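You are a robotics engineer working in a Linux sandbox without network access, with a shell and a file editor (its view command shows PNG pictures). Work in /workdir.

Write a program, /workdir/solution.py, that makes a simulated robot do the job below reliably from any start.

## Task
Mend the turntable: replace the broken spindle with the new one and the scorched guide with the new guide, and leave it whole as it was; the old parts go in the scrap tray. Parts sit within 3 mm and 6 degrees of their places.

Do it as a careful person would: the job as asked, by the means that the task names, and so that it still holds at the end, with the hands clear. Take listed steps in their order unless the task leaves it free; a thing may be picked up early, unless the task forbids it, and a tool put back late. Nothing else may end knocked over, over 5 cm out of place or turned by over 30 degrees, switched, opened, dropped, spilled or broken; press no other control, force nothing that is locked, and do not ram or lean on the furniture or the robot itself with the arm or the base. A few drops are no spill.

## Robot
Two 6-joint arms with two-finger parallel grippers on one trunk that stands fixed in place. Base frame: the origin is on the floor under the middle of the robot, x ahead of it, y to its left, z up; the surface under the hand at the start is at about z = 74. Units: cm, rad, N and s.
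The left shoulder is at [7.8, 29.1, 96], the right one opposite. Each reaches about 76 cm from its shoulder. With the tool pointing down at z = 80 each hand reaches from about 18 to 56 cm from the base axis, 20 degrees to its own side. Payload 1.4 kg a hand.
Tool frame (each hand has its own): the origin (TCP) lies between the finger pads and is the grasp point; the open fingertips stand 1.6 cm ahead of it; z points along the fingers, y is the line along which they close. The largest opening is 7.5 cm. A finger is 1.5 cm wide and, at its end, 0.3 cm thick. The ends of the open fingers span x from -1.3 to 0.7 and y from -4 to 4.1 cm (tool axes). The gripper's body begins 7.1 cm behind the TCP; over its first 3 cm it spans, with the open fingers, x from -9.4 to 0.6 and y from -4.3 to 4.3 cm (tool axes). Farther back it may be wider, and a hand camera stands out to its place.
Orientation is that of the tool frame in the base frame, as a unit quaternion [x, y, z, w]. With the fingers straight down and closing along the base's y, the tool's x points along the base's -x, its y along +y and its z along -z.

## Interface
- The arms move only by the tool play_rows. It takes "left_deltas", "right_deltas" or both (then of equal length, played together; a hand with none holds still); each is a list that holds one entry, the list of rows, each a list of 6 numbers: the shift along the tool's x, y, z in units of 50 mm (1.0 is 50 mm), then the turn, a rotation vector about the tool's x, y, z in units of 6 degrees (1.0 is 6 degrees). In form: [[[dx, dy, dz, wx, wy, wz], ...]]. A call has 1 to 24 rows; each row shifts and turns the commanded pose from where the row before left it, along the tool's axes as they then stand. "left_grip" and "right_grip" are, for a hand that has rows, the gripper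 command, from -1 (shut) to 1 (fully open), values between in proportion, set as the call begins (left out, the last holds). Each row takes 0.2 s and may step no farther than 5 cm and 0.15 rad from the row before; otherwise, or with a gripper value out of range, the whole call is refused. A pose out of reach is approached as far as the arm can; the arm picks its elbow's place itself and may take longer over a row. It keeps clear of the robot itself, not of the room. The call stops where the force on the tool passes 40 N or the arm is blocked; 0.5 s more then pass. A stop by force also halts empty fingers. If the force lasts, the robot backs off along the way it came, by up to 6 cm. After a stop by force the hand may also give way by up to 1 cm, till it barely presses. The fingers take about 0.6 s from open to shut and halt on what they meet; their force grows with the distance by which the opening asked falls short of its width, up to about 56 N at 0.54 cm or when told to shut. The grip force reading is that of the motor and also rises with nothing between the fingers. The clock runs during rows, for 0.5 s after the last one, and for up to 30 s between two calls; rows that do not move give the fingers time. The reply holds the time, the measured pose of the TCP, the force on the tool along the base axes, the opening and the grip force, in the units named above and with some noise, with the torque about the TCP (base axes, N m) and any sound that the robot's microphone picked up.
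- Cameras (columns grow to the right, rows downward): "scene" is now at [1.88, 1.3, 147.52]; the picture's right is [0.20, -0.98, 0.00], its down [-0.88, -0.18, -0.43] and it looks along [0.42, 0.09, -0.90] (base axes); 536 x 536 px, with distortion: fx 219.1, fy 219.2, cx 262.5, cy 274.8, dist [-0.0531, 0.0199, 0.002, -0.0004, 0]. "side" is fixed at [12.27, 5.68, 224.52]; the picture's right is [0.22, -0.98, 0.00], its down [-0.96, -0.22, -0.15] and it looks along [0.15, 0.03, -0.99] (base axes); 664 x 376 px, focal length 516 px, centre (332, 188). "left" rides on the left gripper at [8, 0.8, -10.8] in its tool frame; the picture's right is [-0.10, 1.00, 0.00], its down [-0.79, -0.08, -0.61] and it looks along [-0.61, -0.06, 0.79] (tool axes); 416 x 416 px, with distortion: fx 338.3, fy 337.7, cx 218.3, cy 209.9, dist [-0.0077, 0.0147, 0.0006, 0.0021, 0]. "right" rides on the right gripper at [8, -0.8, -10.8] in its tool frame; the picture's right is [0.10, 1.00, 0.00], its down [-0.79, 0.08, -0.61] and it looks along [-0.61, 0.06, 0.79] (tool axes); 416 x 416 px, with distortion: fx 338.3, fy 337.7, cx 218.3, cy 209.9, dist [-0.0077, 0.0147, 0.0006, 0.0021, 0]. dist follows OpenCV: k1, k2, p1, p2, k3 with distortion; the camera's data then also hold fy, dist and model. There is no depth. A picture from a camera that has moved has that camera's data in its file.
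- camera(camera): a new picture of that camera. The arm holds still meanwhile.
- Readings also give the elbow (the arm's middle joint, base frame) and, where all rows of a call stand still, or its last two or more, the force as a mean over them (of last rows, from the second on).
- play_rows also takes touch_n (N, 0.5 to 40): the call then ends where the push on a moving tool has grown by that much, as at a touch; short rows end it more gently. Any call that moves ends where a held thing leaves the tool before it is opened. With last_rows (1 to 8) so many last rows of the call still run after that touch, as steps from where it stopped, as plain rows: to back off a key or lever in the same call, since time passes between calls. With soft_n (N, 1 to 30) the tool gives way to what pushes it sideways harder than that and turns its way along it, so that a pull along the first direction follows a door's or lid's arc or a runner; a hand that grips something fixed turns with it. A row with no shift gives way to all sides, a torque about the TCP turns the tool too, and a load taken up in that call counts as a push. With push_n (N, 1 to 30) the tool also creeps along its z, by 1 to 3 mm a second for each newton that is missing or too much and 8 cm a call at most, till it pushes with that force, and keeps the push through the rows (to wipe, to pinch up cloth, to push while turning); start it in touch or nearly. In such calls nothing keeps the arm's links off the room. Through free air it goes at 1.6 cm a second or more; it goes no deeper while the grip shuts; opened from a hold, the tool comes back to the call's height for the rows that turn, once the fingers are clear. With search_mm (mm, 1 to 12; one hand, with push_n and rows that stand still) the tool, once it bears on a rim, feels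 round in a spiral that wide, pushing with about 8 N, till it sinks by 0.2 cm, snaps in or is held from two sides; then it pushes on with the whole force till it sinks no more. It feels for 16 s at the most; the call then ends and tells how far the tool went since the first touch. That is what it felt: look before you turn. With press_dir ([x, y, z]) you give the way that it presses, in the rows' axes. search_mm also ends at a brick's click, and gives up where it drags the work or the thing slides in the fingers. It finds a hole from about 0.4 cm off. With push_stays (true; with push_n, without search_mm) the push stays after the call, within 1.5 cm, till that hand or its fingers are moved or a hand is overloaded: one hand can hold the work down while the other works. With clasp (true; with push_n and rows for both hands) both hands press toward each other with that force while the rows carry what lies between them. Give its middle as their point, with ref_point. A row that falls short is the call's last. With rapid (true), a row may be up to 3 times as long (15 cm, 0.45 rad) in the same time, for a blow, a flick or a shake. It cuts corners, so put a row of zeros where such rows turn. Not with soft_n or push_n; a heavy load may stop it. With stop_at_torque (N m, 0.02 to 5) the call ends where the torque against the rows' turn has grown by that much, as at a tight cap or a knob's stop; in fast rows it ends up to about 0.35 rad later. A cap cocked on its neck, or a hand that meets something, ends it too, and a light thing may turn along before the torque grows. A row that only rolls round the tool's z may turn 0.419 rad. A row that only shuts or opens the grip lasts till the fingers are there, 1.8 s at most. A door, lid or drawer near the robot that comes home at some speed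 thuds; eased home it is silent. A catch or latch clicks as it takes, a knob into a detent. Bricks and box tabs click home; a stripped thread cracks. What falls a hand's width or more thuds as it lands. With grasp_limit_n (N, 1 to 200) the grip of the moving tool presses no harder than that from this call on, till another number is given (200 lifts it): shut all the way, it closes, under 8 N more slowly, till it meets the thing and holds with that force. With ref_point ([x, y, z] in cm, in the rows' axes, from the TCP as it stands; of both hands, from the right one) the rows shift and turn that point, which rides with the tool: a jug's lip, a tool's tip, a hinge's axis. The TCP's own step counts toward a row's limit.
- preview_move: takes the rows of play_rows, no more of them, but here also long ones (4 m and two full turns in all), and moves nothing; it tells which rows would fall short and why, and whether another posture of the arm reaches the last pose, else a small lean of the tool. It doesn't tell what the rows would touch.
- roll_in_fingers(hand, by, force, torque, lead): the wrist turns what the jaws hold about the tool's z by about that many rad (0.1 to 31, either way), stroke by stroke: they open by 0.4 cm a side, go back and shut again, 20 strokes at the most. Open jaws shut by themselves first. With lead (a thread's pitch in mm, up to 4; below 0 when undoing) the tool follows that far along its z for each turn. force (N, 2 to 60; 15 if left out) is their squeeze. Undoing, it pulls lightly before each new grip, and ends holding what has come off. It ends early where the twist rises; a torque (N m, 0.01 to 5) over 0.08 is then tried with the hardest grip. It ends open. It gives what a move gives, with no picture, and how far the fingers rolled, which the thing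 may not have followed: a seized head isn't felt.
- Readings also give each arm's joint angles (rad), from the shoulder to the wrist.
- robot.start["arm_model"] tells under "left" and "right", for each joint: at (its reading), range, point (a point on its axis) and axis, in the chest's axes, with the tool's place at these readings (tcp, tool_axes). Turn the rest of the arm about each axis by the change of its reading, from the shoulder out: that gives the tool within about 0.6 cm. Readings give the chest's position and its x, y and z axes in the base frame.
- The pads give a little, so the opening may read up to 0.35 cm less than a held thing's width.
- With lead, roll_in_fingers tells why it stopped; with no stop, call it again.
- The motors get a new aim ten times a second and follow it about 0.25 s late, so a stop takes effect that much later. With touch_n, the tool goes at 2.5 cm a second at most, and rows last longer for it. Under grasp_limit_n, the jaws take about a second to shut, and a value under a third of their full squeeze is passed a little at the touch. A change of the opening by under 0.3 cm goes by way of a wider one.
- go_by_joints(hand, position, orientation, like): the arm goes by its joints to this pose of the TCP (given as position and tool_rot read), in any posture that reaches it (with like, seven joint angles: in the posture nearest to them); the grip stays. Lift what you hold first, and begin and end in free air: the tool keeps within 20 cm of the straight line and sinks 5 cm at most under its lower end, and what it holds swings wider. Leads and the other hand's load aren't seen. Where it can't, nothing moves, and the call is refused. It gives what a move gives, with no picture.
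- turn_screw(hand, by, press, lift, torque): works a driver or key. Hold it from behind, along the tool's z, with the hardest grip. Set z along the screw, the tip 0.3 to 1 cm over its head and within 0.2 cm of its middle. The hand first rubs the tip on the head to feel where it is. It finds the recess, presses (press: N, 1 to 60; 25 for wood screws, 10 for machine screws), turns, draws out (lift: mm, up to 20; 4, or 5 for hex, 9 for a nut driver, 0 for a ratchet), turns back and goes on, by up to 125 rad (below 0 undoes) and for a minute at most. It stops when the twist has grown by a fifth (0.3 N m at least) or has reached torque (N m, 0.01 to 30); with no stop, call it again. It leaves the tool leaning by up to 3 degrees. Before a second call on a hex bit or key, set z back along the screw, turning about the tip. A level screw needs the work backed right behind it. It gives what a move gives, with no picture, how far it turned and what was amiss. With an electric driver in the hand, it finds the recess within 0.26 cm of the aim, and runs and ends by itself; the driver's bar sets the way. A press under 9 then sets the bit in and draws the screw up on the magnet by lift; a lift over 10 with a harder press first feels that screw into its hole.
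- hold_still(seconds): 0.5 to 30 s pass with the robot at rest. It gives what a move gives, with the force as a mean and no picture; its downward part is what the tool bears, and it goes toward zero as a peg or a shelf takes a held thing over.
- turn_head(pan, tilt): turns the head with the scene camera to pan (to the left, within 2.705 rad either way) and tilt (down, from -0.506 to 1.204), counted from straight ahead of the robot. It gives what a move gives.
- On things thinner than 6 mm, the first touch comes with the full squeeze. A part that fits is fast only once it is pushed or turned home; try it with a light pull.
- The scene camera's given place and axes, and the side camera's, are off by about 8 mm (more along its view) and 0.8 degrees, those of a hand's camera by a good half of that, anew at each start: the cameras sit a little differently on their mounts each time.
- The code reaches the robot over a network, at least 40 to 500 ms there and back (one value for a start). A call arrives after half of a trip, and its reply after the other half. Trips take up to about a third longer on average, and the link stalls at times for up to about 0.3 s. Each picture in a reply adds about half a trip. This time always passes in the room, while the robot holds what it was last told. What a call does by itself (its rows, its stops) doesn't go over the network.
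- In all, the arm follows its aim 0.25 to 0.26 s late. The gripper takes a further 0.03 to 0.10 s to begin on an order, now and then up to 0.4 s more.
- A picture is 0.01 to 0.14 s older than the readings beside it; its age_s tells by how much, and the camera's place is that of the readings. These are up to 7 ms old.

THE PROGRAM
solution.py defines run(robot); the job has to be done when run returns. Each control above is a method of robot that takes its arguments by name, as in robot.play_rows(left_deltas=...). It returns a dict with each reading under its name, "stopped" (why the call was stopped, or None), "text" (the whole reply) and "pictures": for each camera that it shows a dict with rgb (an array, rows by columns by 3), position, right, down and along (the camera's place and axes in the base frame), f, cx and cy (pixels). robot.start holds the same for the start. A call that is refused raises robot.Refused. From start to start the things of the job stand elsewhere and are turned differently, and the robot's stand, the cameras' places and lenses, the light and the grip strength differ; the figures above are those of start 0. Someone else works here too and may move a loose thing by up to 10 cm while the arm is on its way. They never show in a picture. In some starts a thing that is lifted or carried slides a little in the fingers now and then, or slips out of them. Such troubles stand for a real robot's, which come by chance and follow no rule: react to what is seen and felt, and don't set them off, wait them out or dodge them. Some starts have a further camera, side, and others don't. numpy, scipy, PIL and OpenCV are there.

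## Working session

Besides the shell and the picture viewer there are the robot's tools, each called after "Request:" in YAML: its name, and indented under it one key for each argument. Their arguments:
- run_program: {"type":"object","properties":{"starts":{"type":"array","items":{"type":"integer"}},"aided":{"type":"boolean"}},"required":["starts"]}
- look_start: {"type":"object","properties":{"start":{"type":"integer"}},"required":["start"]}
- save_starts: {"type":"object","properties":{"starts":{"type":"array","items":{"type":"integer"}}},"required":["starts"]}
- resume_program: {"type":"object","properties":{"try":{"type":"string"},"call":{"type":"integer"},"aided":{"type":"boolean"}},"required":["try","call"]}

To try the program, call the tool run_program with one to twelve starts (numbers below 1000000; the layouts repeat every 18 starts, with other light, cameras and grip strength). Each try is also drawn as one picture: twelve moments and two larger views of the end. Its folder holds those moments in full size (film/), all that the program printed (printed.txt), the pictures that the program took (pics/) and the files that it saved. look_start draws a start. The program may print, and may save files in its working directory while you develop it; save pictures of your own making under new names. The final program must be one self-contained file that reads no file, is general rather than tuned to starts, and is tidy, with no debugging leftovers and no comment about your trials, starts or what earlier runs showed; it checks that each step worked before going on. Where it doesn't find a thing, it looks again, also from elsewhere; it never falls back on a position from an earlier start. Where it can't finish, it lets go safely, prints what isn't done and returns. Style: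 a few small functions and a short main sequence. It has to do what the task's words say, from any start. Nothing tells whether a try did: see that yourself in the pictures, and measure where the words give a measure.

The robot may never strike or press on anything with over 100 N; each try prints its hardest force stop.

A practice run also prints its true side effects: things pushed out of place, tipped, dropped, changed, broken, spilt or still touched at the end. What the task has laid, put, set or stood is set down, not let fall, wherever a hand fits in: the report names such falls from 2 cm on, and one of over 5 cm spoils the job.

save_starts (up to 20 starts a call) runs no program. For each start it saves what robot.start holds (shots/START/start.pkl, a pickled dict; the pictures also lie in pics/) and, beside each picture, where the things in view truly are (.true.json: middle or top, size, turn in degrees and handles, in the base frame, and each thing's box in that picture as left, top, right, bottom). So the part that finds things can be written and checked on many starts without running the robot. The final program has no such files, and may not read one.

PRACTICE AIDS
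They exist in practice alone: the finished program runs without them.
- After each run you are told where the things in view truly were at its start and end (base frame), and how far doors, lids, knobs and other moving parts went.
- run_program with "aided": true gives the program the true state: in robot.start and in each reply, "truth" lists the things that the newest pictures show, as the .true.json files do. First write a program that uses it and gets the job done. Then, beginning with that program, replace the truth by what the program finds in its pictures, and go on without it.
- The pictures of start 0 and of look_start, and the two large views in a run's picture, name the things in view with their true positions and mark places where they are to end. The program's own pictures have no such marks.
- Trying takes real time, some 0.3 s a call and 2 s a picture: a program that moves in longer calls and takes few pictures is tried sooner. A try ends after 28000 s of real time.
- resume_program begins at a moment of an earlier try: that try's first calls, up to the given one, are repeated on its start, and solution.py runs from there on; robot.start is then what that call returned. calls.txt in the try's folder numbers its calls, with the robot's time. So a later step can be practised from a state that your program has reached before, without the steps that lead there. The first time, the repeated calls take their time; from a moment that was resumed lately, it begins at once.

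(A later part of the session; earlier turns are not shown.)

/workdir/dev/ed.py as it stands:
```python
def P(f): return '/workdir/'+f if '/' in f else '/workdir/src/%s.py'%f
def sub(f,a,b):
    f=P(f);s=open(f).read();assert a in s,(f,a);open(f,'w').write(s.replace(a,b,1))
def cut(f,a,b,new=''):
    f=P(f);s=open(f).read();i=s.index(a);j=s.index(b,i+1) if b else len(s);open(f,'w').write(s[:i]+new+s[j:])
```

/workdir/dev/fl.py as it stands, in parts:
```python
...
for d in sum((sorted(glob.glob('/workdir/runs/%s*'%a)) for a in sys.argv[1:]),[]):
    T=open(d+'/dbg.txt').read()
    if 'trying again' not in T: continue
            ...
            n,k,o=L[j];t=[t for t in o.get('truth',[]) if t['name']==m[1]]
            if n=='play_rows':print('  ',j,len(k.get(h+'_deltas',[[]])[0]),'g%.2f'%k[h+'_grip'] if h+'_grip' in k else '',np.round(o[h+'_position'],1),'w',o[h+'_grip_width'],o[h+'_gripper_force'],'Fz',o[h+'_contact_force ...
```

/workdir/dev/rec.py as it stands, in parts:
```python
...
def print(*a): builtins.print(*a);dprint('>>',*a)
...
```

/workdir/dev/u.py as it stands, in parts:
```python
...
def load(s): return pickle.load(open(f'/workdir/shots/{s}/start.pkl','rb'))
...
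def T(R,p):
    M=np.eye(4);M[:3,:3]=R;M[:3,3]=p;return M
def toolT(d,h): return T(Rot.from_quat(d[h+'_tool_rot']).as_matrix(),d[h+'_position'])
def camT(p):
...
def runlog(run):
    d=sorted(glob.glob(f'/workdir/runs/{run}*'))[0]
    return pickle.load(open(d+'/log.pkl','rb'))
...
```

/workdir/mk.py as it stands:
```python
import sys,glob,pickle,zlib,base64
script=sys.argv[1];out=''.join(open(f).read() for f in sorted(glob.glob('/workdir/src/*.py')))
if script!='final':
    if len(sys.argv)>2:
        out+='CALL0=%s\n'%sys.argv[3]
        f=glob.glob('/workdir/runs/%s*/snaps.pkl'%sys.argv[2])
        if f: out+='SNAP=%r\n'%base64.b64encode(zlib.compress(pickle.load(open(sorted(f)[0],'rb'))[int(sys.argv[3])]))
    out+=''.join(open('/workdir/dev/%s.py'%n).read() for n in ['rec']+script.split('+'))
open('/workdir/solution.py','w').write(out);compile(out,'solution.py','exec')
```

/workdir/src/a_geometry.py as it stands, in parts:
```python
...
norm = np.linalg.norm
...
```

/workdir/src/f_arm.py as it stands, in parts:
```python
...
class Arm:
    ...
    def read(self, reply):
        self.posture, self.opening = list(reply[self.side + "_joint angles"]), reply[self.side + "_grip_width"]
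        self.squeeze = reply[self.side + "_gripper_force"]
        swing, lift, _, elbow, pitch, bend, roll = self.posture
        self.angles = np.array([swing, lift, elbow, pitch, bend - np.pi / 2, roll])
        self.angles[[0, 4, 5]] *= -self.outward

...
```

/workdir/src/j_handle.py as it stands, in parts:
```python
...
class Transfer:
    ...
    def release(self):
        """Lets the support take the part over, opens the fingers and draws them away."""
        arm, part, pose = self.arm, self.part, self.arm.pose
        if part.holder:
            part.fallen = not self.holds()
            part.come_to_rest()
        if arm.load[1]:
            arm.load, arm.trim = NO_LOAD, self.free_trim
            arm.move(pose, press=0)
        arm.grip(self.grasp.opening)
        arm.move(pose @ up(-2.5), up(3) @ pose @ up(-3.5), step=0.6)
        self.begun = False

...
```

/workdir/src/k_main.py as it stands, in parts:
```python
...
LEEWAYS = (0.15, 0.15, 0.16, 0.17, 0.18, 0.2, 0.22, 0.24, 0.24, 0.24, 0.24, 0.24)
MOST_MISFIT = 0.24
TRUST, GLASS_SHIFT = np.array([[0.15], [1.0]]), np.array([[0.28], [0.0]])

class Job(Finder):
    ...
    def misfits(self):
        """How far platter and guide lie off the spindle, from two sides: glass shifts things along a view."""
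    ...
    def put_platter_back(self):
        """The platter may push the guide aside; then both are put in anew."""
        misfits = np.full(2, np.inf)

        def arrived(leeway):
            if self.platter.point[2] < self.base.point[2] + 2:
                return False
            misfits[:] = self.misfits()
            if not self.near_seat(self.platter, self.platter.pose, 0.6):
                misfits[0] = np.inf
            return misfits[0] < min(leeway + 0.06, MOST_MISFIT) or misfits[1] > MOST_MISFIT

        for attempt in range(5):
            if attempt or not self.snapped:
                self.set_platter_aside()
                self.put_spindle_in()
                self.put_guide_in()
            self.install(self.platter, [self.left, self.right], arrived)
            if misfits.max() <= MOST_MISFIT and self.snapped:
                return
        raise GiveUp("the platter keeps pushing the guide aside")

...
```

```bash
cd /workdir/dev && cat > t.py <<'E'
from u import *
for s in (109,110):
    L=runlog('045_start%d'%s)
    for i,(n,k,o) in enumerate(L):
        F=max(np.linalg.norm(o.get(h+'_contact_force',[0])) for h in ('left','right'))
        if o.get('stopped') or F>25 or 'force' in o['text'].replace('contact_force','').replace('gripper_force',''): print(s,i,n,[x for x in k],o.get('stopped'),F,[l for l in o['text'].split('\n') if ':' not in l[:25]])
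E
python t.py | cut -c1-400; grep -i "stop" ../runs/045_start109/calls.txt | head; ls ../runs/045_start109; python ev.py 045_start43 340 650 | cut -c1-170
```

```text
109 1 play_rows ['left_deltas'] None 0.9 ["left joints allow a turn about the tool's z of: [1.92, -1.222]"]
109 3 play_rows ['right_deltas'] None 0.9486832980505139 ["right joints allow a turn about the tool's z of: [1.222, -2.967]"]
109 7 play_rows ['left_deltas'] None 1.5264337522473748 ["left joints allow a turn about the tool's z of: [2.443, -1.745]"]
109 12 play_rows ['right_deltas'] None 5.728001396647874 ["right joints allow a turn about the tool's z of: [3.142, -1.047]"]
109 15 play_rows ['right_deltas'] None 1.7233687939614086 ["right joints allow a turn about the tool's z of: [2.618, -1.571]"]
109 18 play_rows ['right_deltas'] None 2.6925824035672523 ["right joints allow a turn about the tool's z of: [0.698, -0.698]"]
109 21 play_rows ['right_deltas'] None 2.360084744241189 ["right joints allow a turn about the tool's z of: [2.094, -2.094]"]
109 24 play_rows ['right_deltas'] None 2.3345235059857505 ["right joints allow a turn about the tool's z of: [2.793, -1.571]"]
109 26 play_rows ['right_deltas'] None 1.9519221295943137 ["right joints allow a turn about the tool's z of: [2.793, -1.571]"]
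109 31 play_rows ['left_deltas'] None 2.0223748416156684 ["left joints allow a turn about the tool's z of: [2.269, -2.094]"]
109 34 play_rows ['left_deltas'] None 1.9672315572906 ["left joints allow a turn about the tool's z of: [3.316, -0.873]"]
109 37 play_rows ['left_deltas'] None 2.5199206336708304 ["left joints allow a turn about the tool's z of: [1.047, -3.142]"]
109 39 play_rows ['left_deltas'] None 2.4413111231467406 ["left joints allow a turn about the tool's z of: [2.269, -2.094]"]
109 41 play_rows ['left_deltas'] None 2.269361143582043 ["left joints allow a turn about the tool's z of: [2.269, -2.094]"]
109 44 play_rows ['right_deltas'] None 1.1916375287812984 ["right joints allow a turn about the tool's z of: [2.618, -1.396]"]
109 47 play_rows ['left_deltas'] None 1.746424919657298 ["left joints allow a turn about the tool's z of: [2.269, -2.094]"]
109 50 play_rows ['left_deltas'] None 4.052159917870962 ["left joints allow a turn about the tool's z of: [2.094, -1.92]"]
109 53 play_rows ['left_deltas', 'grasp_limit_n', 'left_grip'] None 2.7147743920996454 ["left joints allow a turn about the tool's z of: [2.094, -1.92]"]
109 57 play_rows ['left_deltas', 'grasp_limit_n', 'left_grip'] None 2.437211521390788 ["left joints allow a turn about the tool's z of: [2.443, -1.92]"]
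109 58 play_rows ['left_deltas', 'grasp_limit_n', 'left_grip'] None 2.149418526020468 ["left joints allow a turn about the tool's z of: [2.443, -1.92]"]
109 61 play_rows ['left_deltas', 'grasp_limit_n', 'left_grip'] None 2.249444375840399 ["left joints allow a turn about the tool's z of: [2.443, -1.92]"]
109 62 play_rows ['left_deltas', 'grasp_limit_n', 'left_grip'] None 2.5099800796022267 ["left joints allow a turn about the tool's z of: [2.443, -1.92]"]
109 65 play_rows ['left_deltas', 'grasp_limit_n', 'left_grip'] None 1.5524174696260025 ["left joints allow a turn about the tool's z of: [2.443, -1.92]"]
109 73 play_rows ['left_deltas'] None 2.024845673131659 ["left joints allow a turn about the tool's z of: [1.92, -2.094]"]
109 74 play_rows ['left_deltas', 'grasp_limit_n', 'left_grip'] None 1.9209372712298547 ["left joints allow a turn about the tool's z of: [1.92, -2.094]"]
109 77 play_rows ['left_deltas'] None 2.8478061731796287 ["left joints allow a turn about the tool's z of: [2.094, -1.92]"]
109 80 play_rows ['right_deltas'] None 3.930648801406709 ["right joints allow a turn about the tool's z of: [1.396, -2.793]"]
109 83 play_rows ['right_deltas'] None 5.250714237130031 ["right joints allow a turn about the tool's z of: [1.396, -2.793]"]
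109 86 play_rows ['right_deltas'] None 2.0639767440550294 ["right joints allow a turn about the tool's z of: [2.094, -2.094]"]
109 88 play_rows ['right_deltas', 'grasp_limit_n', 'right_grip'] None 0.9433981132056604 ["right joints allow a turn about the tool's z of: [2.094, -2.094]"]
109 90 play_rows ['right_deltas'] None 0.6164414002968976 ["right joints allow a turn about the tool's z of: [2.094, -1.92]"]
109 95 play_rows ['right_deltas'] None 1.044030650891055 ["right joints allow a turn about the tool's z of: [2.094, -1.92]"]
109 99 play_rows ['right_deltas', 'grasp_limit_n', 'right_grip'] None 2.8618176042508368 ["right joints allow a turn about the tool's z of: [2.094, -1.92]"]
109 101 play_rows ['right_deltas'] None 4.268489194082608 ["right joints allow a turn about the tool's z of: [2.094, -1.92]"]
109 105 play_rows ['right_deltas'] None 1.0677078252031311 ["right joints allow a turn about the tool's z of: [2.967, -1.222]"]
109 109 play_rows ['right_deltas', 'grasp_limit_n', 'right_grip'] None 2.222611077089287 ["right joints allow a turn about the tool's z of: [2.967, -1.222]"]
109 111 play_rows ['right_deltas'] None 1.51657508881031 ["right joints allow a turn about the tool's z of: [2.967, -1.222]"]
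109 114 play_rows ['right_deltas'] None 2.9983328701129897 ["right joints allow a turn about the tool's z of: [2.094, -2.094]"]
109 117 play_rows ['right_deltas'] None 1.74928556845359 ["right joints allow a turn about the tool's z of: [2.618, -1.745]"]
109 119 play_rows ['right_deltas', 'grasp_limit_n', 'right_grip'] None 1.6763054614240211 ["right joints allow a turn about the tool's z of: [2.618, -1.745]"]
109 121 play_rows ['right_deltas'] None 2.6551836094703507 ["right joints allow a turn about the tool's z of: [3.316, -0.873]"]
109 124 play_rows ['right_deltas'] None 0.7810249675906654 ["right joints allow a turn about the tool's z of: [3.316, -0.698]"]
109 127 play_rows ['right_deltas', 'grasp_limit_n', 'right_grip'] None 1.972308292331602 ["right joints allow a turn about the tool's z of: [0.698, -0.873]"]
109 129 play_rows ['right_deltas'] None 2.803569153775237 ["right joints allow a turn about the tool's z of: [3.316, -0.873]"]
109 133 play_rows ['right_deltas'] None 6.268173577685928 ["right joints allow a turn about the tool's z of: [1.047, -2.967]"]
109 139 play_rows ['right_deltas'] None 1.6309506430300091 ["right joints allow a turn about the tool's z of: [1.047, -2.967]"]
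109 141 play_rows ['right_deltas'] None 1.1224972160321824 ["right joints allow a turn about the tool's z of: [1.047, -2.967]"]
109 153 play_rows ['right_deltas', 'grasp_limit_n', 'right_grip'] stopped in row 1 (right hand): the force on the tool passed its limit at 40 N (the readings are from after the stop); the commanded pose is now the measured one 1.7378147196982767 ["right joints allow a turn about the tool's z of: [1.047, -2.967]", 'stopped in row 1 (right hand): the force on the tool passed its limit at 40 N (the r
109 154 play_rows ['right_deltas'] None 1.2806248474865698 ["right joints allow a turn about the tool's z of: [1.047, -2.967]"]
109 157 play_rows ['right_deltas'] None 4.02119385257662 ["right joints allow a turn about the tool's z of: [1.047, -2.967]"]
109 159 play_rows ['right_deltas'] None 4.290687590584986 ["right joints allow a turn about the tool's z of: [1.047, -2.967]"]
109 162 play_rows ['right_deltas'] None 1.2961481396815722 ["right joints allow a turn about the tool's z of: [2.094, -2.094]"]
109 164 play_rows ['right_deltas', 'grasp_limit_n', 'right_grip'] None 2.7748873851023212 ["right joints allow a turn about the tool's z of: [2.094, -2.094]"]
109 166 play_rows ['right_deltas'] None 1.004987562112089 ["right joints allow a turn about the tool's z of: [0.524, -3.665]"]
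109 170 play_rows ['right_deltas'] None 2.209072203437452 ["right joints allow a turn about the tool's z of: [0.524, -3.665]"]
109 173 play_rows ['right_deltas', 'grasp_limit_n', 'right_grip'] None 3.7336309405188937 ["right joints allow a turn about the tool's z of: [0.524, -3.665]"]
109 175 play_rows ['right_deltas'] None 3.9102429592034302 ["right joints allow a turn about the tool's z of: [0.524, -3.665]"]
109 179 play_rows ['right_deltas'] None 3.5142566781611158 ["right joints allow a turn about the tool's z of: [1.222, -2.967]"]
109 183 play_rows ['right_deltas', 'grasp_limit_n', 'right_grip'] None 1.1704699910719625 ["right joints allow a turn about the tool's z of: [1.222, -2.967]"]
109 186 play_rows ['right_deltas'] None 1.9621416870348585 ["right joints allow a turn about the tool's z of: [2.094, -2.094]"]
109 188 play_rows ['right_deltas'] None 1.1575836902790226 ["right joints allow a turn about the tool's z of: [2.094, -2.094]"]
109 191 play_rows ['left_deltas'] None 1.3638181696985856 ["left joints allow a turn about the tool's z of: [2.094, -2.094]"]
109 194 play_rows ['left_deltas'] None 1.3114877048604001 ["left joints allow a turn about the tool's z of: [2.094, -1.92]"]
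109 197 play_rows ['left_deltas'] None 1.7691806012954132 ["left joints allow a turn about the tool's z of: [2.269, -2.094]"]
109 200 play_rows ['right_deltas'] None 4.023679907746142 ["right joints allow a turn about the tool's z of: [2.793, -1.396]"]
109 202 play_rows ['left_deltas', 'grasp_limit_n', 'left_grip'] None 4.57274534606947 ["left joints allow a turn about the tool's z of: [2.269, -2.094]"]
109 204 play_rows ['left_deltas'] None 3.9357337308308855 ["left joints allow a turn about the tool's z of: [0.873, -3.316]"]
109 208 play_rows ['left_deltas'] None 4.3977266854592045 ["left joints allow a turn about the tool's z of: [0.873, -3.316]"]
109 211 play_rows ['left_deltas', 'grasp_limit_n', 'left_grip'] None 4.949747468305833 ["left joints allow a turn about the tool's z of: [0.873, -3.316]"]
109 213 play_rows ['left_deltas'] None 4.754997371187496 ["left joints allow a turn about the tool's z of: [0.873, -3.316]"]
109 217 play_rows ['right_deltas'] None 4.396589587396122 ["right joints allow a turn about the tool's z of: [2.793, -1.396]"]
109 220 play_rows ['left_deltas'] None 3.6687872655688283 ["left joints allow a turn about the tool's z of: [1.222, -1.222]"]
109 222 play_rows ['right_deltas'] None 2.823118842698621 ["right joints allow a turn about the tool's z of: [2.793, -1.396]"]
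109 225 play_rows ['left_deltas', 'grasp_limit_n', 'left_grip'] None 3.179622619116929 ["left joints allow a turn about the tool's z of: [1.222, -1.222]"]
109 228 play_rows ['right_deltas'] None 4.230839160261236 ["right joints allow a turn about the tool's z of: [2.793, -1.396]"]
109 232 play_rows ['left_deltas'] None 1.449137674618944 ["left joints allow a turn about the tool's z of: [2.094, -1.92]"]
109 235 play_rows ['right_deltas'] None 1.7233687939614086 ["right joints allow a turn about the tool's z of: [2.094, -2.094]"]
109 237 play_rows ['left_deltas', 'grasp_limit_n', 'left_grip'] None 2.8354893757515653 ["left joints allow a turn about the tool's z of: [2.094, -1.92]"]
109 242 play_rows ['left_deltas', 'grasp_limit_n', 'left_grip'] None 1.9287301521985911 ["left joints allow a turn about the tool's z of: [1.92, -2.094]"]
109 243 play_rows ['left_deltas', 'grasp_limit_n', 'left_grip'] None 3.7815340802378077 ["left joints allow a turn about the tool's z of: [1.92, -2.094]"]
109 244 play_rows ['left_deltas', 'grasp_limit_n', 'left_grip'] None 3.6345563690772495 ["left joints allow a turn about the tool's z of: [1.92, -2.094]"]
109 245 play_rows ['left_deltas', 'grasp_limit_n', 'left_grip'] None 2.5514701644346145 ["left joints allow a turn about the tool's z of: [1.92, -2.094]"]
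109 248 play_rows ['left_deltas', 'grasp_limit_n', 'left_grip'] None 2.981610303175115 ["left joints allow a turn about the tool's z of: [1.92, -2.094]"]
109 254 play_rows ['right_deltas'] None 6.466065264130884 ["right joints allow a turn about the tool's z of: [2.094, -2.094]"]
109 264 play_rows ['right_deltas'] None 4.319722213291035 ["right joints allow a turn about the tool's z of: [2.094, -2.094]"]
109 268 play_rows ['right_deltas'] None 6.133514490078261 ["right joints allow a turn about the tool's z of: [2.094, -2.094]"]
109 277 play_rows ['left_deltas'] None 2.078460969082653 ["left joints allow a turn about the tool's z of: [2.443, -1.745]"]
109 278 play_rows ['left_deltas', 'grasp_limit_n', 'left_grip'] None 3.78549864614954 ["left joints allow a turn about the tool's z of: [2.443, -1.745]"]
109 281 play_rows ['right_deltas'] None 1.4247806848775009 ["right joints allow a turn about the tool's z of: [2.094, -2.094]"]
109 283 play_rows ['right_deltas'] None 1.3341664064126333 ["right joints allow a turn about the tool's z of: [2.094, -2.094]"]
109 286 play_rows ['left_deltas'] None 2.445403852127497 ["left joints allow a turn about the tool's z of: [1.745, -2.443]"]
109 290 play_rows ['right_deltas'] None 2.2226110770892866 ["right joints allow a turn about the tool's z of: [2.094, -2.094]"]
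109 293 play_rows ['right_deltas'] None 2.0322401432901573 ["right joints allow a turn about the tool's z of: [2.094, -2.094]"]
109 295 play_rows ['right_deltas'] None 1.2806248474865698 ["right joints allow a turn about the tool's z of: [2.094, -2.094]"]
109 297 play_rows ['right_deltas'] None 1.6186414056238645 ["right joints allow a turn about the tool's z of: [2.094, -2.094]"]
110 1 play_rows ['left_deltas'] None 0.8602325267042628 ["left joints allow a turn about the tool's z of: [2.618, -1.571]"]
110 3 play_rows ['right_deltas'] None 1.0954451150103321 ["right joints allow a turn about the tool's z of: [1.396, -2.793]"]
110 7 play_rows ['left_deltas'] None 1.1874342087037917 ["left joints allow a turn about the tool's z of: [2.443, -1.745]"]
110 11 play_rows ['right_deltas'] None 3.774917217635375 ["right joints allow a turn about the tool's z of: [1.396, -2.793]"]
110 14 play_rows ['right_deltas'] None 2.6720778431774774 ["right joints allow a turn about the tool's z of: [2.618, -1.571]"]
110 17 play_rows ['right_deltas'] None 1.5297058540778354 ["right joints allow a turn about the tool's z of: [1.571, -2.618]"]
110 20 play_rows ['right_deltas'] None 1.8920887928424501 ["right joints allow a turn about the tool's z of: [2.094, -2.094]"]
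110 23 play_rows ['right_deltas'] None 0.8774964387392122 ["right joints allow a turn about the tool's z of: [2.094, -2.094]"]
110 25 play_rows ['right_deltas'] None 1.1445523142259597 ["right joints allow a turn about the tool's z of: [2.094, -2.094]"]
110 30 play_rows ['left_deltas'] None 3.1968734726291563 ["left joints allow a turn about the tool's z of: [1.396, -2.618]"]
110 33 play_rows ['left_deltas'] None 3.254228019054596 ["left joints allow a turn about the tool's z of: [2.618, -1.571]"]
110 36 play_rows ['left_deltas'] None 1.794435844492636 ["left joints allow a turn about the tool's z of: [1.222, -2.967]"]
110 39 play_rows ['left_deltas'] None 2.4083189157584592 ["left joints allow a turn about the tool's z of: [2.094, -2.094]"]
110 43 play_rows ['right_deltas'] None 2.0024984394500787 ["right joints allow a turn about the tool's z of: [2.967, -1.047]"]
110 46 play_rows ['left_deltas'] None 2.195449840010015 ["left joints allow a turn about the tool's z of: [2.094, -2.094]"]
110 49 play_rows ['left_deltas'] None 1.6792855623746665 ["left joints allow a turn about the tool's z of: [2.094, -2.094]"]
< truncated lines 112-116 >
...e 3.6851051545376556 ["left joints allow a turn about the tool's z of: [2.269, -1.92]"]
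110 69 play_rows ['left_deltas', 'grasp_limit_n', 'left_grip'] None 0.7348469228349533 ["left joints allow a turn about the tool's z of: [2.269, -1.92]"]
110 72 play_rows ['left_deltas'] None 2.545584412271571 ["left joints allow a turn about the tool's z of: [2.094, -2.094]"]
110 75 play_rows ['right_deltas'] None 2.111871208194288 ["right joints allow a turn about the tool's z of: [1.396, -2.618]"]
110 78 play_rows ['right_deltas'] None 1.3601470508735443 ["right joints allow a turn about the tool's z of: [1.396, -2.618]"]
110 81 play_rows ['right_deltas'] None 5.847221562417487 ["right joints allow a turn about the tool's z of: [2.094, -2.094]"]
110 83 play_rows ['right_deltas', 'grasp_limit_n', 'right_grip'] None 1.91049731745428 ["right joints allow a turn about the tool's z of: [2.094, -2.094]"]
110 85 play_rows ['right_deltas'] None 1.7262676501632068 ["right joints allow a turn about the tool's z of: [2.443, -1.571]"]
110 88 play_rows ['right_deltas'] None 1.7916472867168918 ["right joints allow a turn about the tool's z of: [2.443, -1.571]"]
110 93 play_rows ['right_deltas', 'grasp_limit_n', 'right_grip'] None 2.247220505424423 ["right joints allow a turn about the tool's z of: [2.443, -1.571]"]
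110 95 play_rows ['right_deltas'] None 1.0488088481701516 ["right joints allow a turn about the tool's z of: [2.443, -1.571]"]
110 99 play_rows ['right_deltas'] None 0.7681145747868608 ["right joints allow a turn about the tool's z of: [3.142, -0.873]"]
110 103 play_rows ['right_deltas', 'grasp_limit_n', 'right_grip'] None 1.8055470085267789 ["right joints allow a turn about the tool's z of: [3.142, -0.873]"]
110 105 play_rows ['right_deltas'] None 2.8722813232690143 ["right joints allow a turn about the tool's z of: [3.316, -0.873]"]
110 108 play_rows ['right_deltas'] None 0.7071067811865475 ["right joints allow a turn about the tool's z of: [2.094, -2.094]"]
110 111 play_rows ['right_deltas'] None 1.0295630140987 ["right joints allow a turn about the tool's z of: [2.094, -2.094]"]
110 113 play_rows ['right_deltas', 'grasp_limit_n', 'right_grip'] None 0.7483314773547883 ["right joints allow a turn about the tool's z of: [2.094, -2.094]"]
110 115 play_rows ['right_deltas'] None 1.6911534525287764 ["right joints allow a turn about the tool's z of: [1.571, -2.793]"]
110 118 play_rows ['right_deltas'] None 2.0542638584174138 ["right joints allow a turn about the tool's z of: [1.571, -2.618]"]
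110 121 play_rows ['right_deltas', 'grasp_limit_n', 'right_grip'] None 0.8544003745317532 ["right joints allow a turn about the tool's z of: [1.571, -2.618]"]
110 123 play_rows ['right_deltas'] None 0.9539392014169457 ["right joints allow a turn about the tool's z of: [1.571, -2.618]"]
110 127 play_rows ['right_deltas'] None 1.7663521732655694 ["right joints allow a turn about the tool's z of: [2.443, -1.745]"]
110 137 play_rows ['right_deltas'] None 1.6031219541881396 ["right joints allow a turn about the tool's z of: [2.443, -1.745]"]
110 147 play_rows ['right_deltas'] None 1.2884098726725126 ["right joints allow a turn about the tool's z of: [2.443, -1.745]"]
110 151 play_rows ['right_deltas', 'grasp_limit_n', 'right_grip'] stopped in row 1 (right hand): the force on the tool passed its limit at 40 N (the readings are from after the stop); the commanded pose is now the measured one 3.269556544854363 ["right joints allow a turn about the tool's z of: [2.443, -1.745]", 'stopped in row 1 (right hand): the force on the tool passed its limit at 40 N (the re
110 152 play_rows ['right_deltas'] None 1.004987562112089 ["right joints allow a turn about the tool's z of: [2.443, -1.745]"]
110 155 play_rows ['right_deltas'] None 2.2045407685048604 ["right joints allow a turn about the tool's z of: [2.443, -1.745]"]
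110 157 play_rows ['right_deltas'] None 2.833725463060951 ["right joints allow a turn about the tool's z of: [2.443, -1.745]"]
110 160 play_rows ['right_deltas'] None 2.249444375840399 ["right joints allow a turn about the tool's z of: [2.094, -2.094]"]
110 162 play_rows ['right_deltas', 'grasp_limit_n', 'right_grip'] None 2.3086792761230392 ["right joints allow a turn about the tool's z of: [2.094, -2.094]"]
110 164 play_rows ['right_deltas'] None 2.6739483914241875 ["right joints allow a turn about the tool's z of: [0.698, -3.491]"]
110 168 play_rows ['right_deltas'] None 2.9748949561287037 ["right joints allow a turn about the tool's z of: [0.698, -3.491]"]
110 171 play_rows ['right_deltas', 'grasp_limit_n', 'right_grip'] None 2.0346989949375804 ["right joints allow a turn about the tool's z of: [0.698, -3.491]"]
110 173 play_rows ['right_deltas'] None 2.6570660511172846 ["right joints allow a turn about the tool's z of: [0.698, -3.491]"]
110 177 play_rows ['right_deltas'] None 1.9339079605813716 ["right joints allow a turn about the tool's z of: [1.396, -2.793]"]
110 181 play_rows ['right_deltas', 'grasp_limit_n', 'right_grip'] None 4.477722635447622 ["right joints allow a turn about the tool's z of: [1.396, -2.793]"]
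110 184 play_rows ['right_deltas'] None 1.7262676501632068 ["right joints allow a turn about the tool's z of: [2.094, -2.094]"]
110 186 play_rows ['right_deltas'] None 1.5937377450509227 ["right joints allow a turn about the tool's z of: [2.094, -2.094]"]
110 190 play_rows ['left_deltas'] None 1.2041594578792296 ["left joints allow a turn about the tool's z of: [2.094, -2.094]"]
110 193 play_rows ['left_deltas'] None 1.004987562112089 ["left joints allow a turn about the tool's z of: [2.094, -2.094]"]
110 196 play_rows ['left_deltas'] None 1.5033296378372907 ["left joints allow a turn about the tool's z of: [2.094, -2.094]"]
110 200 play_rows ['right_deltas'] None 1.51657508881031 ["right joints allow a turn about the tool's z of: [3.142, -1.047]"]
110 202 play_rows ['left_deltas', 'grasp_limit_n', 'left_grip'] None 1.7804493814764857 ["left joints allow a turn about the tool's z of: [2.094, -2.094]"]
110 204 play_rows ['left_deltas'] None 1.6673332000533065 ["left joints allow a turn about the tool's z of: [1.571, -2.618]"]
110 209 play_rows ['left_deltas'] None 1.2083045973594573 ["left joints allow a turn about the tool's z of: [1.571, -2.618]"]
110 212 play_rows ['left_deltas', 'grasp_limit_n', 'left_grip'] None 1.5524174696260025 ["left joints allow a turn about the tool's z of: [1.571, -2.618]"]
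110 214 play_rows ['left_deltas'] None 1.9519221295943134 ["left joints allow a turn about the tool's z of: [1.571, -2.618]"]
110 218 play_rows ['right_deltas'] None 2.3790754506740637 ["right joints allow a turn about the tool's z of: [3.142, -1.047]"]
110 223 play_rows ['left_deltas'] None 2.9086079144497976 ["left joints allow a turn about the tool's z of: [0.873, -1.222]"]
110 233 play_rows ['right_deltas'] None 0.9165151389911681 ["right joints allow a turn about the tool's z of: [3.142, -1.047]"]
110 237 play_rows ['left_deltas', 'grasp_limit_n', 'left_grip'] None 2.5806975801127883 ["left joints allow a turn about the tool's z of: [0.873, -1.222]"]
110 240 play_rows ['right_deltas'] None 1.307669683062202 ["right joints allow a turn about the tool's z of: [3.142, -1.047]"]
110 245 play_rows ['left_deltas'] None 3.5805027579936315 ["left joints allow a turn about the tool's z of: [2.094, -2.094]"]
110 248 play_rows ['right_deltas'] None 3.5818989377144628 ["right joints allow a turn about the tool's z of: [2.443, -1.745]"]
110 250 play_rows ['left_deltas', 'grasp_limit_n', 'left_grip'] None 1.7492855684535902 ["left joints allow a turn about the tool's z of: [2.094, -2.094]"]
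110 256 play_rows ['left_deltas', 'grasp_limit_n', 'left_grip'] None 2.6019223662515376 ["left joints allow a turn about the tool's z of: [2.269, -1.92]"]
110 261 play_rows ['right_deltas'] None 5.745432968889291 ["right joints allow a turn about the tool's z of: [2.443, -1.745]"]
110 271 play_rows ['right_deltas'] None 6.978538528947161 ["right joints allow a turn about the tool's z of: [2.443, -1.745]"]
110 278 play_rows ['right_deltas'] None 6.23698645180507 ["right joints allow a turn about the tool's z of: [2.443, -1.745]"]
110 284 play_rows ['left_deltas'] None 4.235563716909474 ["left joints allow a turn about the tool's z of: [1.571, -0.524]"]
110 285 play_rows ['left_deltas', 'grasp_limit_n', 'left_grip'] None 0.5 ["left joints allow a turn about the tool's z of: [1.396, -0.524]"]
110 288 play_rows ['right_deltas'] None 1.2767145334803705 ["right joints allow a turn about the tool's z of: [2.443, -1.745]"]
110 290 play_rows ['right_deltas'] None 2.104756517984919 ["right joints allow a turn about the tool's z of: [2.443, -1.745]"]
110 293 play_rows ['left_deltas'] None 3.303028912982749 ["left joints allow a turn about the tool's z of: [1.92, -2.269]"]
110 295 play_rows ['right_deltas'] None 3.477067730142742 ["right joints allow a turn about the tool's z of: [2.443, -1.745]"]
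110 297 play_rows ['left_deltas', 'grasp_limit_n', 'left_grip'] None 3.479942528261063 ["left joints allow a turn about the tool's z of: [1.92, -2.269]"]
110 303 play_rows ['left_deltas', 'grasp_limit_n', 'left_grip'] None 1.8973665961010278 ["left joints allow a turn about the tool's z of: [2.094, -1.92]"]
110 304 play_rows ['left_deltas', 'grasp_limit_n', 'left_grip'] None 2.903446228191595 ["left joints allow a turn about the tool's z of: [2.094, -1.92]"]
110 307 play_rows ['left_deltas', 'grasp_limit_n', 'left_grip'] None 2.6645825188948455 ["left joints allow a turn about the tool's z of: [2.094, -1.92]"]
110 311 play_rows ['right_deltas'] None 5.79827560572969 ["right joints allow a turn about the tool's z of: [2.443, -1.745]"]
110 314 play_rows ['right_deltas'] None 5.657738063926254 ["right joints allow a turn about the tool's z of: [2.443, -1.745]"]
110 320 play_rows ['right_deltas'] None 5.914389233048498 ["right joints allow a turn about the tool's z of: [2.443, -1.745]"]
110 329 play_rows ['left_deltas'] None 1.0677078252031311 ["left joints allow a turn about the tool's z of: [2.094, -1.92]"]
110 330 play_rows ['left_deltas', 'grasp_limit_n', 'left_grip'] None 1.1357816691600546 ["left joints allow a turn about the tool's z of: [2.094, -1.92]"]
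110 333 play_rows ['right_deltas'] None 0.9110433579144299 ["right joints allow a turn about the tool's z of: [2.443, -1.745]"]
110 335 play_rows ['right_deltas'] None 0.9539392014169457 ["right joints allow a turn about the tool's z of: [2.443, -1.745]"]
110 338 play_rows ['left_deltas'] None 0.9949874371066199 ["left joints allow a turn about the tool's z of: [1.92, -2.269]"]
110 342 play_rows ['right_deltas'] None 3.54682957019364 ["right joints allow a turn about the tool's z of: [2.094, -2.094]"]
110 345 play_rows ['right_deltas'] None 0.6403124237432849 ["right joints allow a turn about the tool's z of: [2.094, -2.094]"]
110 347 play_rows ['right_deltas'] None 1.3038404810405297 ["right joints allow a turn about the tool's z of: [2.094, -2.094]"]
110 349 play_rows ['right_deltas'] None 1.407124727947029 ["right joints allow a turn about the tool's z of: [2.094, -2.094]"]
calls.txt
dbg.txt
film
film.png
log.pkl
pics
printed.txt
snaps.pkl
solution.py
340 l new spindle NO 0.60/51 rel [0.02 0.05 1.61] -89.8 0.8 TRUE [43.0, 12.8, 79.0] -90.0 0
340 l new guide OK 0.91/43 rel [ 0.4 -0.13 1.2 ] 79.4 1.5 TRUE [43.4, 12.9, 80.0] -41.0 1
348 r new guide OK 0.88/92 rel [ 0.27 -0.19 1.13] 79.2 1.2 TRUE [43.3, 12.8, 80.0] -41.0 1
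   #351l z87.3 w1.92  
354 r new guide OK 0.89/143 rel [0.03 0.05 0.32] 79.2 0.5 TRUE [43.0, 13.0, 79.2] -41.0 0
===== put_platter_back 354
358 l glass platter OK 1.00/80 [63.74 60.83 76.23] 28.2 0.3 TRUE [63.8, 60.2, 75.2] -64.0 0
   #369l z79.9 w2.40  #384l z75.4 w2.35  #388l z75.2 w2.43  #392l z79. w0.43  #400l z82.3 w2.40  
403 l glass platter OK 0.99/109 [36.81 47.4 76.21] -1.8 0.2 TRUE [36.8, 47.0, 75.2] -91.0 0
   #416l z78.6 w0.54  #419l z86.3 w0.62  
421 r glass platter OK 0.94/65 rel [ 0.8 -0.44 5.01] 1.6 11.9 TRUE [43.7, 12.7, 82.6] -89.0 12
   #423l z83. w0.70  
427 r glass platter NO 0.59/55 rel [0.49 0.02 4.47] 0.3 1.8 TRUE [43.5, 12.8, 81.3] -91.0 2
427 r glass platter OK 0.80/75 rel [ 0.51 -0.15 4.38] 0.5 2.5 TRUE [43.5, 12.8, 81.3] -91.0 2
   #429l z82.9 w0.65  
435 r new spindle OK 0.75/86 rel [0.05 0.06 1.6 ] -89.8 0.9 TRUE [43.0, 12.8, 79.1] -90.0 0
435 r glass platter NO 0.55/52 rel [0.45 0.06 4.3 ] 0.8 2.4 TRUE [43.4, 12.9, 81.3] -91.0 2
435 r glass platter OK 0.78/74 rel [ 0.33 -0.01 4.3 ] 0.4 2.5 TRUE [43.4, 12.9, 81.3] -91.0 2
   #444l z82. w0.57 1.0 #445l z82.4 w0.49 0 #447l z87.9 w2.38  
450 r new spindle OK 0.77/88 rel [0.05 0.06 1.6 ] -89.8 1.0 TRUE [43.0, 12.8, 79.0] -90.0 0
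450 r glass platter OK 1.00/94 rel [-0.13 0.24 3.34] -0.2 0.6 TRUE [43.0, 13.3, 81.1] -91.0 0
>> MISFIT [0.28 0.04] [[43.0, 13.3, 81.1], [42.9, 12.9, 79.2]]
   #468l z84.7 w0.51  
472 r glass platter OK 0.97/67 rel [ 0.7 -0.2 7.68] 1.1 0.9 TRUE [43.8, 12.8, 85.4] -89.0 1
476 r glass platter OK 0.97/100 rel [ 0.35 -0. 4.18] 0.2 1.5 TRUE [43.5, 13.1, 81.9] -90.0 2
478 r glass platter OK 0.96/99 rel [ 0.31 -0.02 4.22] 0.1 1.5 TRUE [43.5, 13.0, 81.9] -90.0 2
   #484l z88.1 w2.40  
487 r glass platter OK 1.00/95 rel [ 0.06 -0.11 3.4 ] 0.0 0.6 TRUE [43.2, 13.0, 81.1] -90.0 0
>> MISFIT [0.22 0.29] [[43.2, 13.0, 81.1], [42.8, 12.8, 79.2]]
   #512l z84.8 w0.51  #515l z80.4 w0.62  #516l z77.4 w0.54  #517l z75.5 w0.49 1.0 #518l z76.2 w0.43 0 #520l z82.1 w2.40  
523 l glass platter OK 1.00/97 [47.99 50.6 76.24] 9.4 0.0 TRUE [48.2, 50.2, 75.2] -79.0 0
529 r new guide OK 0.90/130 rel [-0.18 -0.16 0.36] 78.5 0.4 TRUE [42.8, 12.8, 79.2] -41.0 0
   #543l z85.2 w1.92  #552l z83.7 w0.30  
554 l new guide OK 0.90/37 rel [-0.48 0.04 3.14] 78.3 0.2 TRUE [42.6, 13.0, 82.0] -42.0 0
557 r new guide OK 0.79/110 rel [-0.18 0.05 3.38] 79.7 0.4 TRUE [42.8, 13.1, 82.2] -40.0 1
560 l new guide OK 0.93/38 rel [0.53 0.02 1.4 ] 79.9 1.8 TRUE [43.5, 13.0, 80.2] -40.0 1
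568 r new guide OK 0.86/125 rel [ 0.33 -0.11 1.19] 79.7 1.4 TRUE [43.3, 12.8, 80.1] -40.0 1
   #571l z87.1 w1.89  
574 r new guide OK 0.92/138 rel [-0.03 0.03 0.23] 80.0 0.7 TRUE [42.9, 12.9, 79.2] -40.0 0
   #583l z79.8 w2.40  #593l z78.6 w0.54  #596l z86.4 w0.43  
598 r glass platter OK 1.00/66 rel [0.26 0.2 8.03] 0.6 2.5 TRUE [43.4, 13.0, 85.7] -89.0 3
608 r glass platter OK 0.93/87 rel [ 0.68 -0.14 4.16] 0.6 2.2 TRUE [43.9, 12.8, 81.6] -89.0 2
614 r glass platter OK 0.98/93 rel [ 0.22 -0.16 3.62] 0.6 0.9 TRUE [43.3, 12.8, 81.1] -89.0 1
   #624l z82.7 w0.38 0 #626l z88.7 w2.40  
629 r glass platter OK 1.00/103 rel [-0.34 0. 3.37] 0.8 0.8 TRUE [42.8, 13.0, 81.1] -89.0 0
>> MISFIT [0.18 0.23] [[42.8, 13.0, 81.1], [42.7, 13.1, 79.2]]
===== check_scrap 634
638 r broken spindle OK 0.63/45 [ 50.66 -18.59 77.13] -92.8 2.8 TRUE [50.4, -18.9, 75.8] -92.0 0
643 r scorched guide NO 0.00/0 [ 50.46 -18.88 75.45] 74.5 0.6 TRUE [50.0, -18.9, 75.1] -45.0 0
643 r scorched guide OK 0.82/131 [ 50.45 -18.86 75.47] 74.5 0.6 TRUE [50.0, -18.9, 75.1] -45.0 0
===== clear_hands 645
```

```bash
cd /workdir/dev && cat > t.py <<'E'
from u import *
import re
for s,lo,hi in ((109,149,158),(110,147,156)):
    L=runlog('045_start%d'%s)
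    for i in range(lo,hi):
        n,k,o=L[i];h='right'
        if n!='camera': print(s,i,n[:4],k.get('right_grip'),o[h+'_position'],o[h+'_grip_width'],o[h+'_contact_force'],o.get('heard'),bool(o['stopped']))
H={0:(38,8),1:(38,13),2:(48,3),3:(43,3),4:(48,-7),5:(33,-2),6:(43,-2),7:(43,13),8:(38,-7),9:(43,-7),10:(48,13),11:(43,8),12:(48,-7),13:(43,8),14:(43,3),15:(48,3),16:(38,13),17:(43,13)}
R=[[],[]]
for d in sorted(glob.glob('/workdir/runs/04[45]*')):
    s=int(d.split('start')[1])
    for m in re.finditer(r'MISFIT \[(.*?)\] (\[\[.*\]\])',open(d+'/dbg.txt').read()):
        e=[float(x) for x in m[1].split()];T=eval(m[2])
        for k in range(len(T)):
            if e[k]<.6:R[k].append((round(np.linalg.norm(np.subtract(T[k][:2],H[s%18])),2),e[k]))
for r in R:
    for t in sorted({a for a,b in r}): print(t,sorted(b for a,b in r if a==t))
    print()
E
python t.py | cut -c1-200
```

```text
109 149 play None [37.34, 12.85, 83.19] 3.91 [3.3, 3.3, 0.3] None False
109 150 play None [37.55, 13.01, 83.47] 3.91 [2.4, 3.6, 1.0] None False
109 151 play None [37.29, 12.78, 82.16] 3.91 [-3.6, -5.1, 0.6] None False
109 152 play None [37.33, 12.82, 81.52] 3.91 [-2.8, -3.3, 4.9] snap False
109 153 play 0.4933333333333332 [37.33, 12.73, 81.21] 5.6 [-1.1, -1.0, 0.9] None True
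109 154 play None [37.33, 12.73, 81.23] 5.62 [0.2, -0.4, 1.2] None False
109 155 go_b None [37.36, 12.72, 81.26] 5.62 [1.8, 2.5, 0.6] None False
109 156 play None [36.29, 12.58, 87.82] 5.62 [2.0, 3.4, 0.5] None False
109 157 play None [36.29, 12.58, 87.82] 5.62 [2.3, 3.2, 0.8] None False
110 147 play None [47.84, 2.87, 82.84] 3.88 [1.1, 0.3, -0.6] None False
110 149 play None [47.63, 2.68, 81.92] 3.88 [0.0, 0.7, 2.7] None False
110 150 play None [47.73, 2.65, 81.03] 3.88 [-7.0, -5.9, 4.6] snap False
110 151 play 0.4933333333333332 [47.49, 2.75, 80.64] 5.56 [-0.6, -0.3, 3.2] None True
110 152 play None [47.49, 2.76, 80.65] 5.56 [-0.8, 0.1, 0.4] None False
110 153 go_b None [47.47, 2.79, 80.67] 5.58 [3.1, 2.2, -0.1] None False
110 154 play None [46.96, 1.65, 87.21] 5.58 [1.1, 1.4, -0.3] None False
110 155 play None [46.95, 1.65, 87.21] 5.58 [1.3, 1.4, 1.1] None False
0.1 [0.03, 0.05, 0.11, 0.12, 0.16, 0.18, 0.19]
0.14 [0.07, 0.09, 0.12, 0.14, 0.15, 0.17, 0.18, 0.19, 0.19, 0.2, 0.22]
0.2 [0.15, 0.18, 0.22]
0.22 [0.14, 0.18, 0.19, 0.25]
0.3 [0.28]
0.32 [0.25, 0.3, 0.36]

0.0 [0.03, 0.05, 0.06, 0.07, 0.08, 0.08, 0.09, 0.1]
0.1 [0.04, 0.04, 0.05, 0.08, 0.08, 0.08, 0.1, 0.1, 0.1, 0.11, 0.12, 0.14]
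0.14 [0.04, 0.09, 0.1, 0.11]
0.2 [0.15, 0.21]
0.22 [0.16, 0.24]
0.28 [0.29]
0.32 [0.23]
```

```bash
cd /workdir/dev && cat > e.py <<'E'
from ed import *
sub('k_main','''MOST_MISFIT = 0.24
''','''GUIDE_LEEWAYS = (0.21, 0.22, 0.23, 0.24, 0.25, 0.26)
''')
sub('k_main','''min(leeway + 0.06, MOST_MISFIT) or misfits[1] > MOST_MISFIT

        for attempt in range(5):''','''min(leeway + 0.06, 0.25) or misfits[1] > guide_leeway

        for attempt, guide_leeway in enumerate(GUIDE_LEEWAYS):''')
sub('k_main','misfits.max() <= MOST_MISFIT','misfits[1] <= guide_leeway')
sub('j_handle','''        if arm.load[1]:
            arm.load''','''        if arm.load[1] or part.entry:
            arm.load''')
E
python e.py; python ev.py 045_start82 100 280 | cut -c1-150;  python ev.py 045_start100 100 190 | cut -c1-150
```

```text
100 r broken spindle OK 0.74/45 rel [-0.07 0.05 4.63] -89.1 2.7 TRUE [48.4, 12.8, 82.1] -89.0 2
104 r broken spindle OK 0.73/45 [ 54.06 -18.76 80.16] -89.4 0.5 TRUE [55.3, -19.0, 78.7] -89.0 1
   #108r z83.6 w5.60  
110 r broken spindle OK 0.75/53 [ 54.33 -18.6 77.17] -93.0 2.3 TRUE [55.5, -18.9, 75.8] -92.0 0
116 r new spindle OK 1.00/103 [ 29.46 -13.98 75.97] -107.7 57.7 TRUE [31.5, -14.1, 75.2] -95.0 57
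   #121r z80.6 w7.00  #131r z79.3 w5.21  
133 r new spindle OK 0.95/88 [ 29.36 -14.02 79.13] -108.4 57.4 TRUE [31.4, -14.1, 78.2] -95.0 57
136 r new spindle OK 0.94/87 [ 35.12 -22.9 79.18] -152.5 57.8 TRUE [36.8, -23.8, 78.3] -140.0 57
   #140r z82.6 w7.03  
142 r new spindle OK 1.00/102 [ 35.38 -22.94 76.13] -152.8 58.4 TRUE [37.1, -23.7, 75.2] -140.0 57
>> new spindle: it has been moved; trying again
   #175l z79.4 w5.21  
177 l new spindle NO 0.49/44 [ 35.42 -22.99 78.88] -153.1 58.1 TRUE [37.1, -23.6, 77.9] -141.0 57
181 l new spindle OK 0.79/71 rel [0.63 0.34 4.94] -90.4 0.8 TRUE [48.6, 13.1, 82.5] -90.0 1
190 l new spindle OK 0.77/69 rel [ 0.16 -0.18 3.36] -90.3 0.4 TRUE [48.1, 12.6, 81.0] -90.0 1
200 l new spindle OK 0.80/72 rel [ 0.18 -0.18 3.47] -90.3 0.2 TRUE [48.1, 12.6, 81.1] -90.0 1
213 l new spindle OK 0.83/74 rel [ 0.09 -0.07 3.17] -90.2 1.1 TRUE [48.0, 12.7, 80.8] -90.0 1
222 l new spindle OK 0.79/70 rel [ 0.29 -0.07 3.49] -90.3 0.9 TRUE [48.2, 12.7, 81.1] -90.0 2
   #238l z86.9 w7.03  
242 r new spindle OK 0.89/96 rel [0.01 0.19 1.56] -90.7 0.2 TRUE [48.0, 12.8, 79.2] -90.0 0
   #244r z84.7 w5.63  #255r z84.1 w4.03  
257 r new spindle NO 0.55/39 rel [-0.2 0.09 4.39] -90.5 0.4 TRUE [47.8, 12.7, 82.0] -87.0 1
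260 r new spindle NO 0.42/31 rel [0.07 0.07 4.28] -89.8 0.2 TRUE [48.0, 12.7, 81.7] -91.0 0
264 r new spindle NO 0.51/38 rel [0.16 0.1 3.71] -90.1 0.7 TRUE [48.2, 12.8, 81.2] -92.0 1
268 r new spindle NO 0.55/41 rel [0.17 0.11 3.34] -90.2 0.4 TRUE [48.2, 12.8, 80.8] -92.0 1
   #279r z86.7 w5.60  
   #102r z83.5 w5.60  
104 r broken spindle OK 0.77/53 [ 54.09 -18.67 77.18] -96.9 2.4 TRUE [55.3, -18.9, 75.8] -97.0 0
110 r new spindle OK 1.00/102 [ 29.31 -14.11 76.05] -107.7 57.8 TRUE [31.5, -14.1, 75.2] -95.0 57
   #115r z80.7 w6.98  #123r z79.3 w5.22  
125 r new spindle OK 0.92/83 [ 29.11 -14.18 79.01] -107.8 57.6 TRUE [31.3, -14.2, 78.1] -95.0 58
128 r new spindle OK 0.89/79 [ 34.88 -22.91 78.95] -152.3 58.1 TRUE [36.8, -23.7, 78.0] -139.0 58
   #132r z82.7 w7.02  
134 r new spindle OK 1.00/103 [ 35.21 -22.85 76.21] -153.1 58.6 TRUE [37.0, -23.6, 75.2] -140.0 57
>> new spindle: it has been moved; trying again
   #164l z79.3 w5.20  
166 l new spindle NO 0.37/34 [ 35.09 -22.74 78.79] -153.5 57.6 TRUE [37.0, -23.4, 77.9] -142.0 55
170 l new spindle OK 0.76/69 rel [0.42 0.48 4.53] -90.0 0.4 TRUE [48.4, 13.2, 82.1] -90.0 1
177 l new spindle OK 0.81/74 rel [ 0.12 -0.18 3.35] -90.7 0.3 TRUE [48.0, 12.6, 80.9] -90.0 1
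183 l new spindle OK 0.82/74 rel [ 0.3 -0.12 3.45] -90.4 0.2 TRUE [48.2, 12.6, 81.1] -90.0 1
   #187l z87.1 w7.02  
```

```bash
cd /workdir && python mk.py z0 && rm -rf runs/00* runs/01* runs/02*
```

```text
(no output)
```

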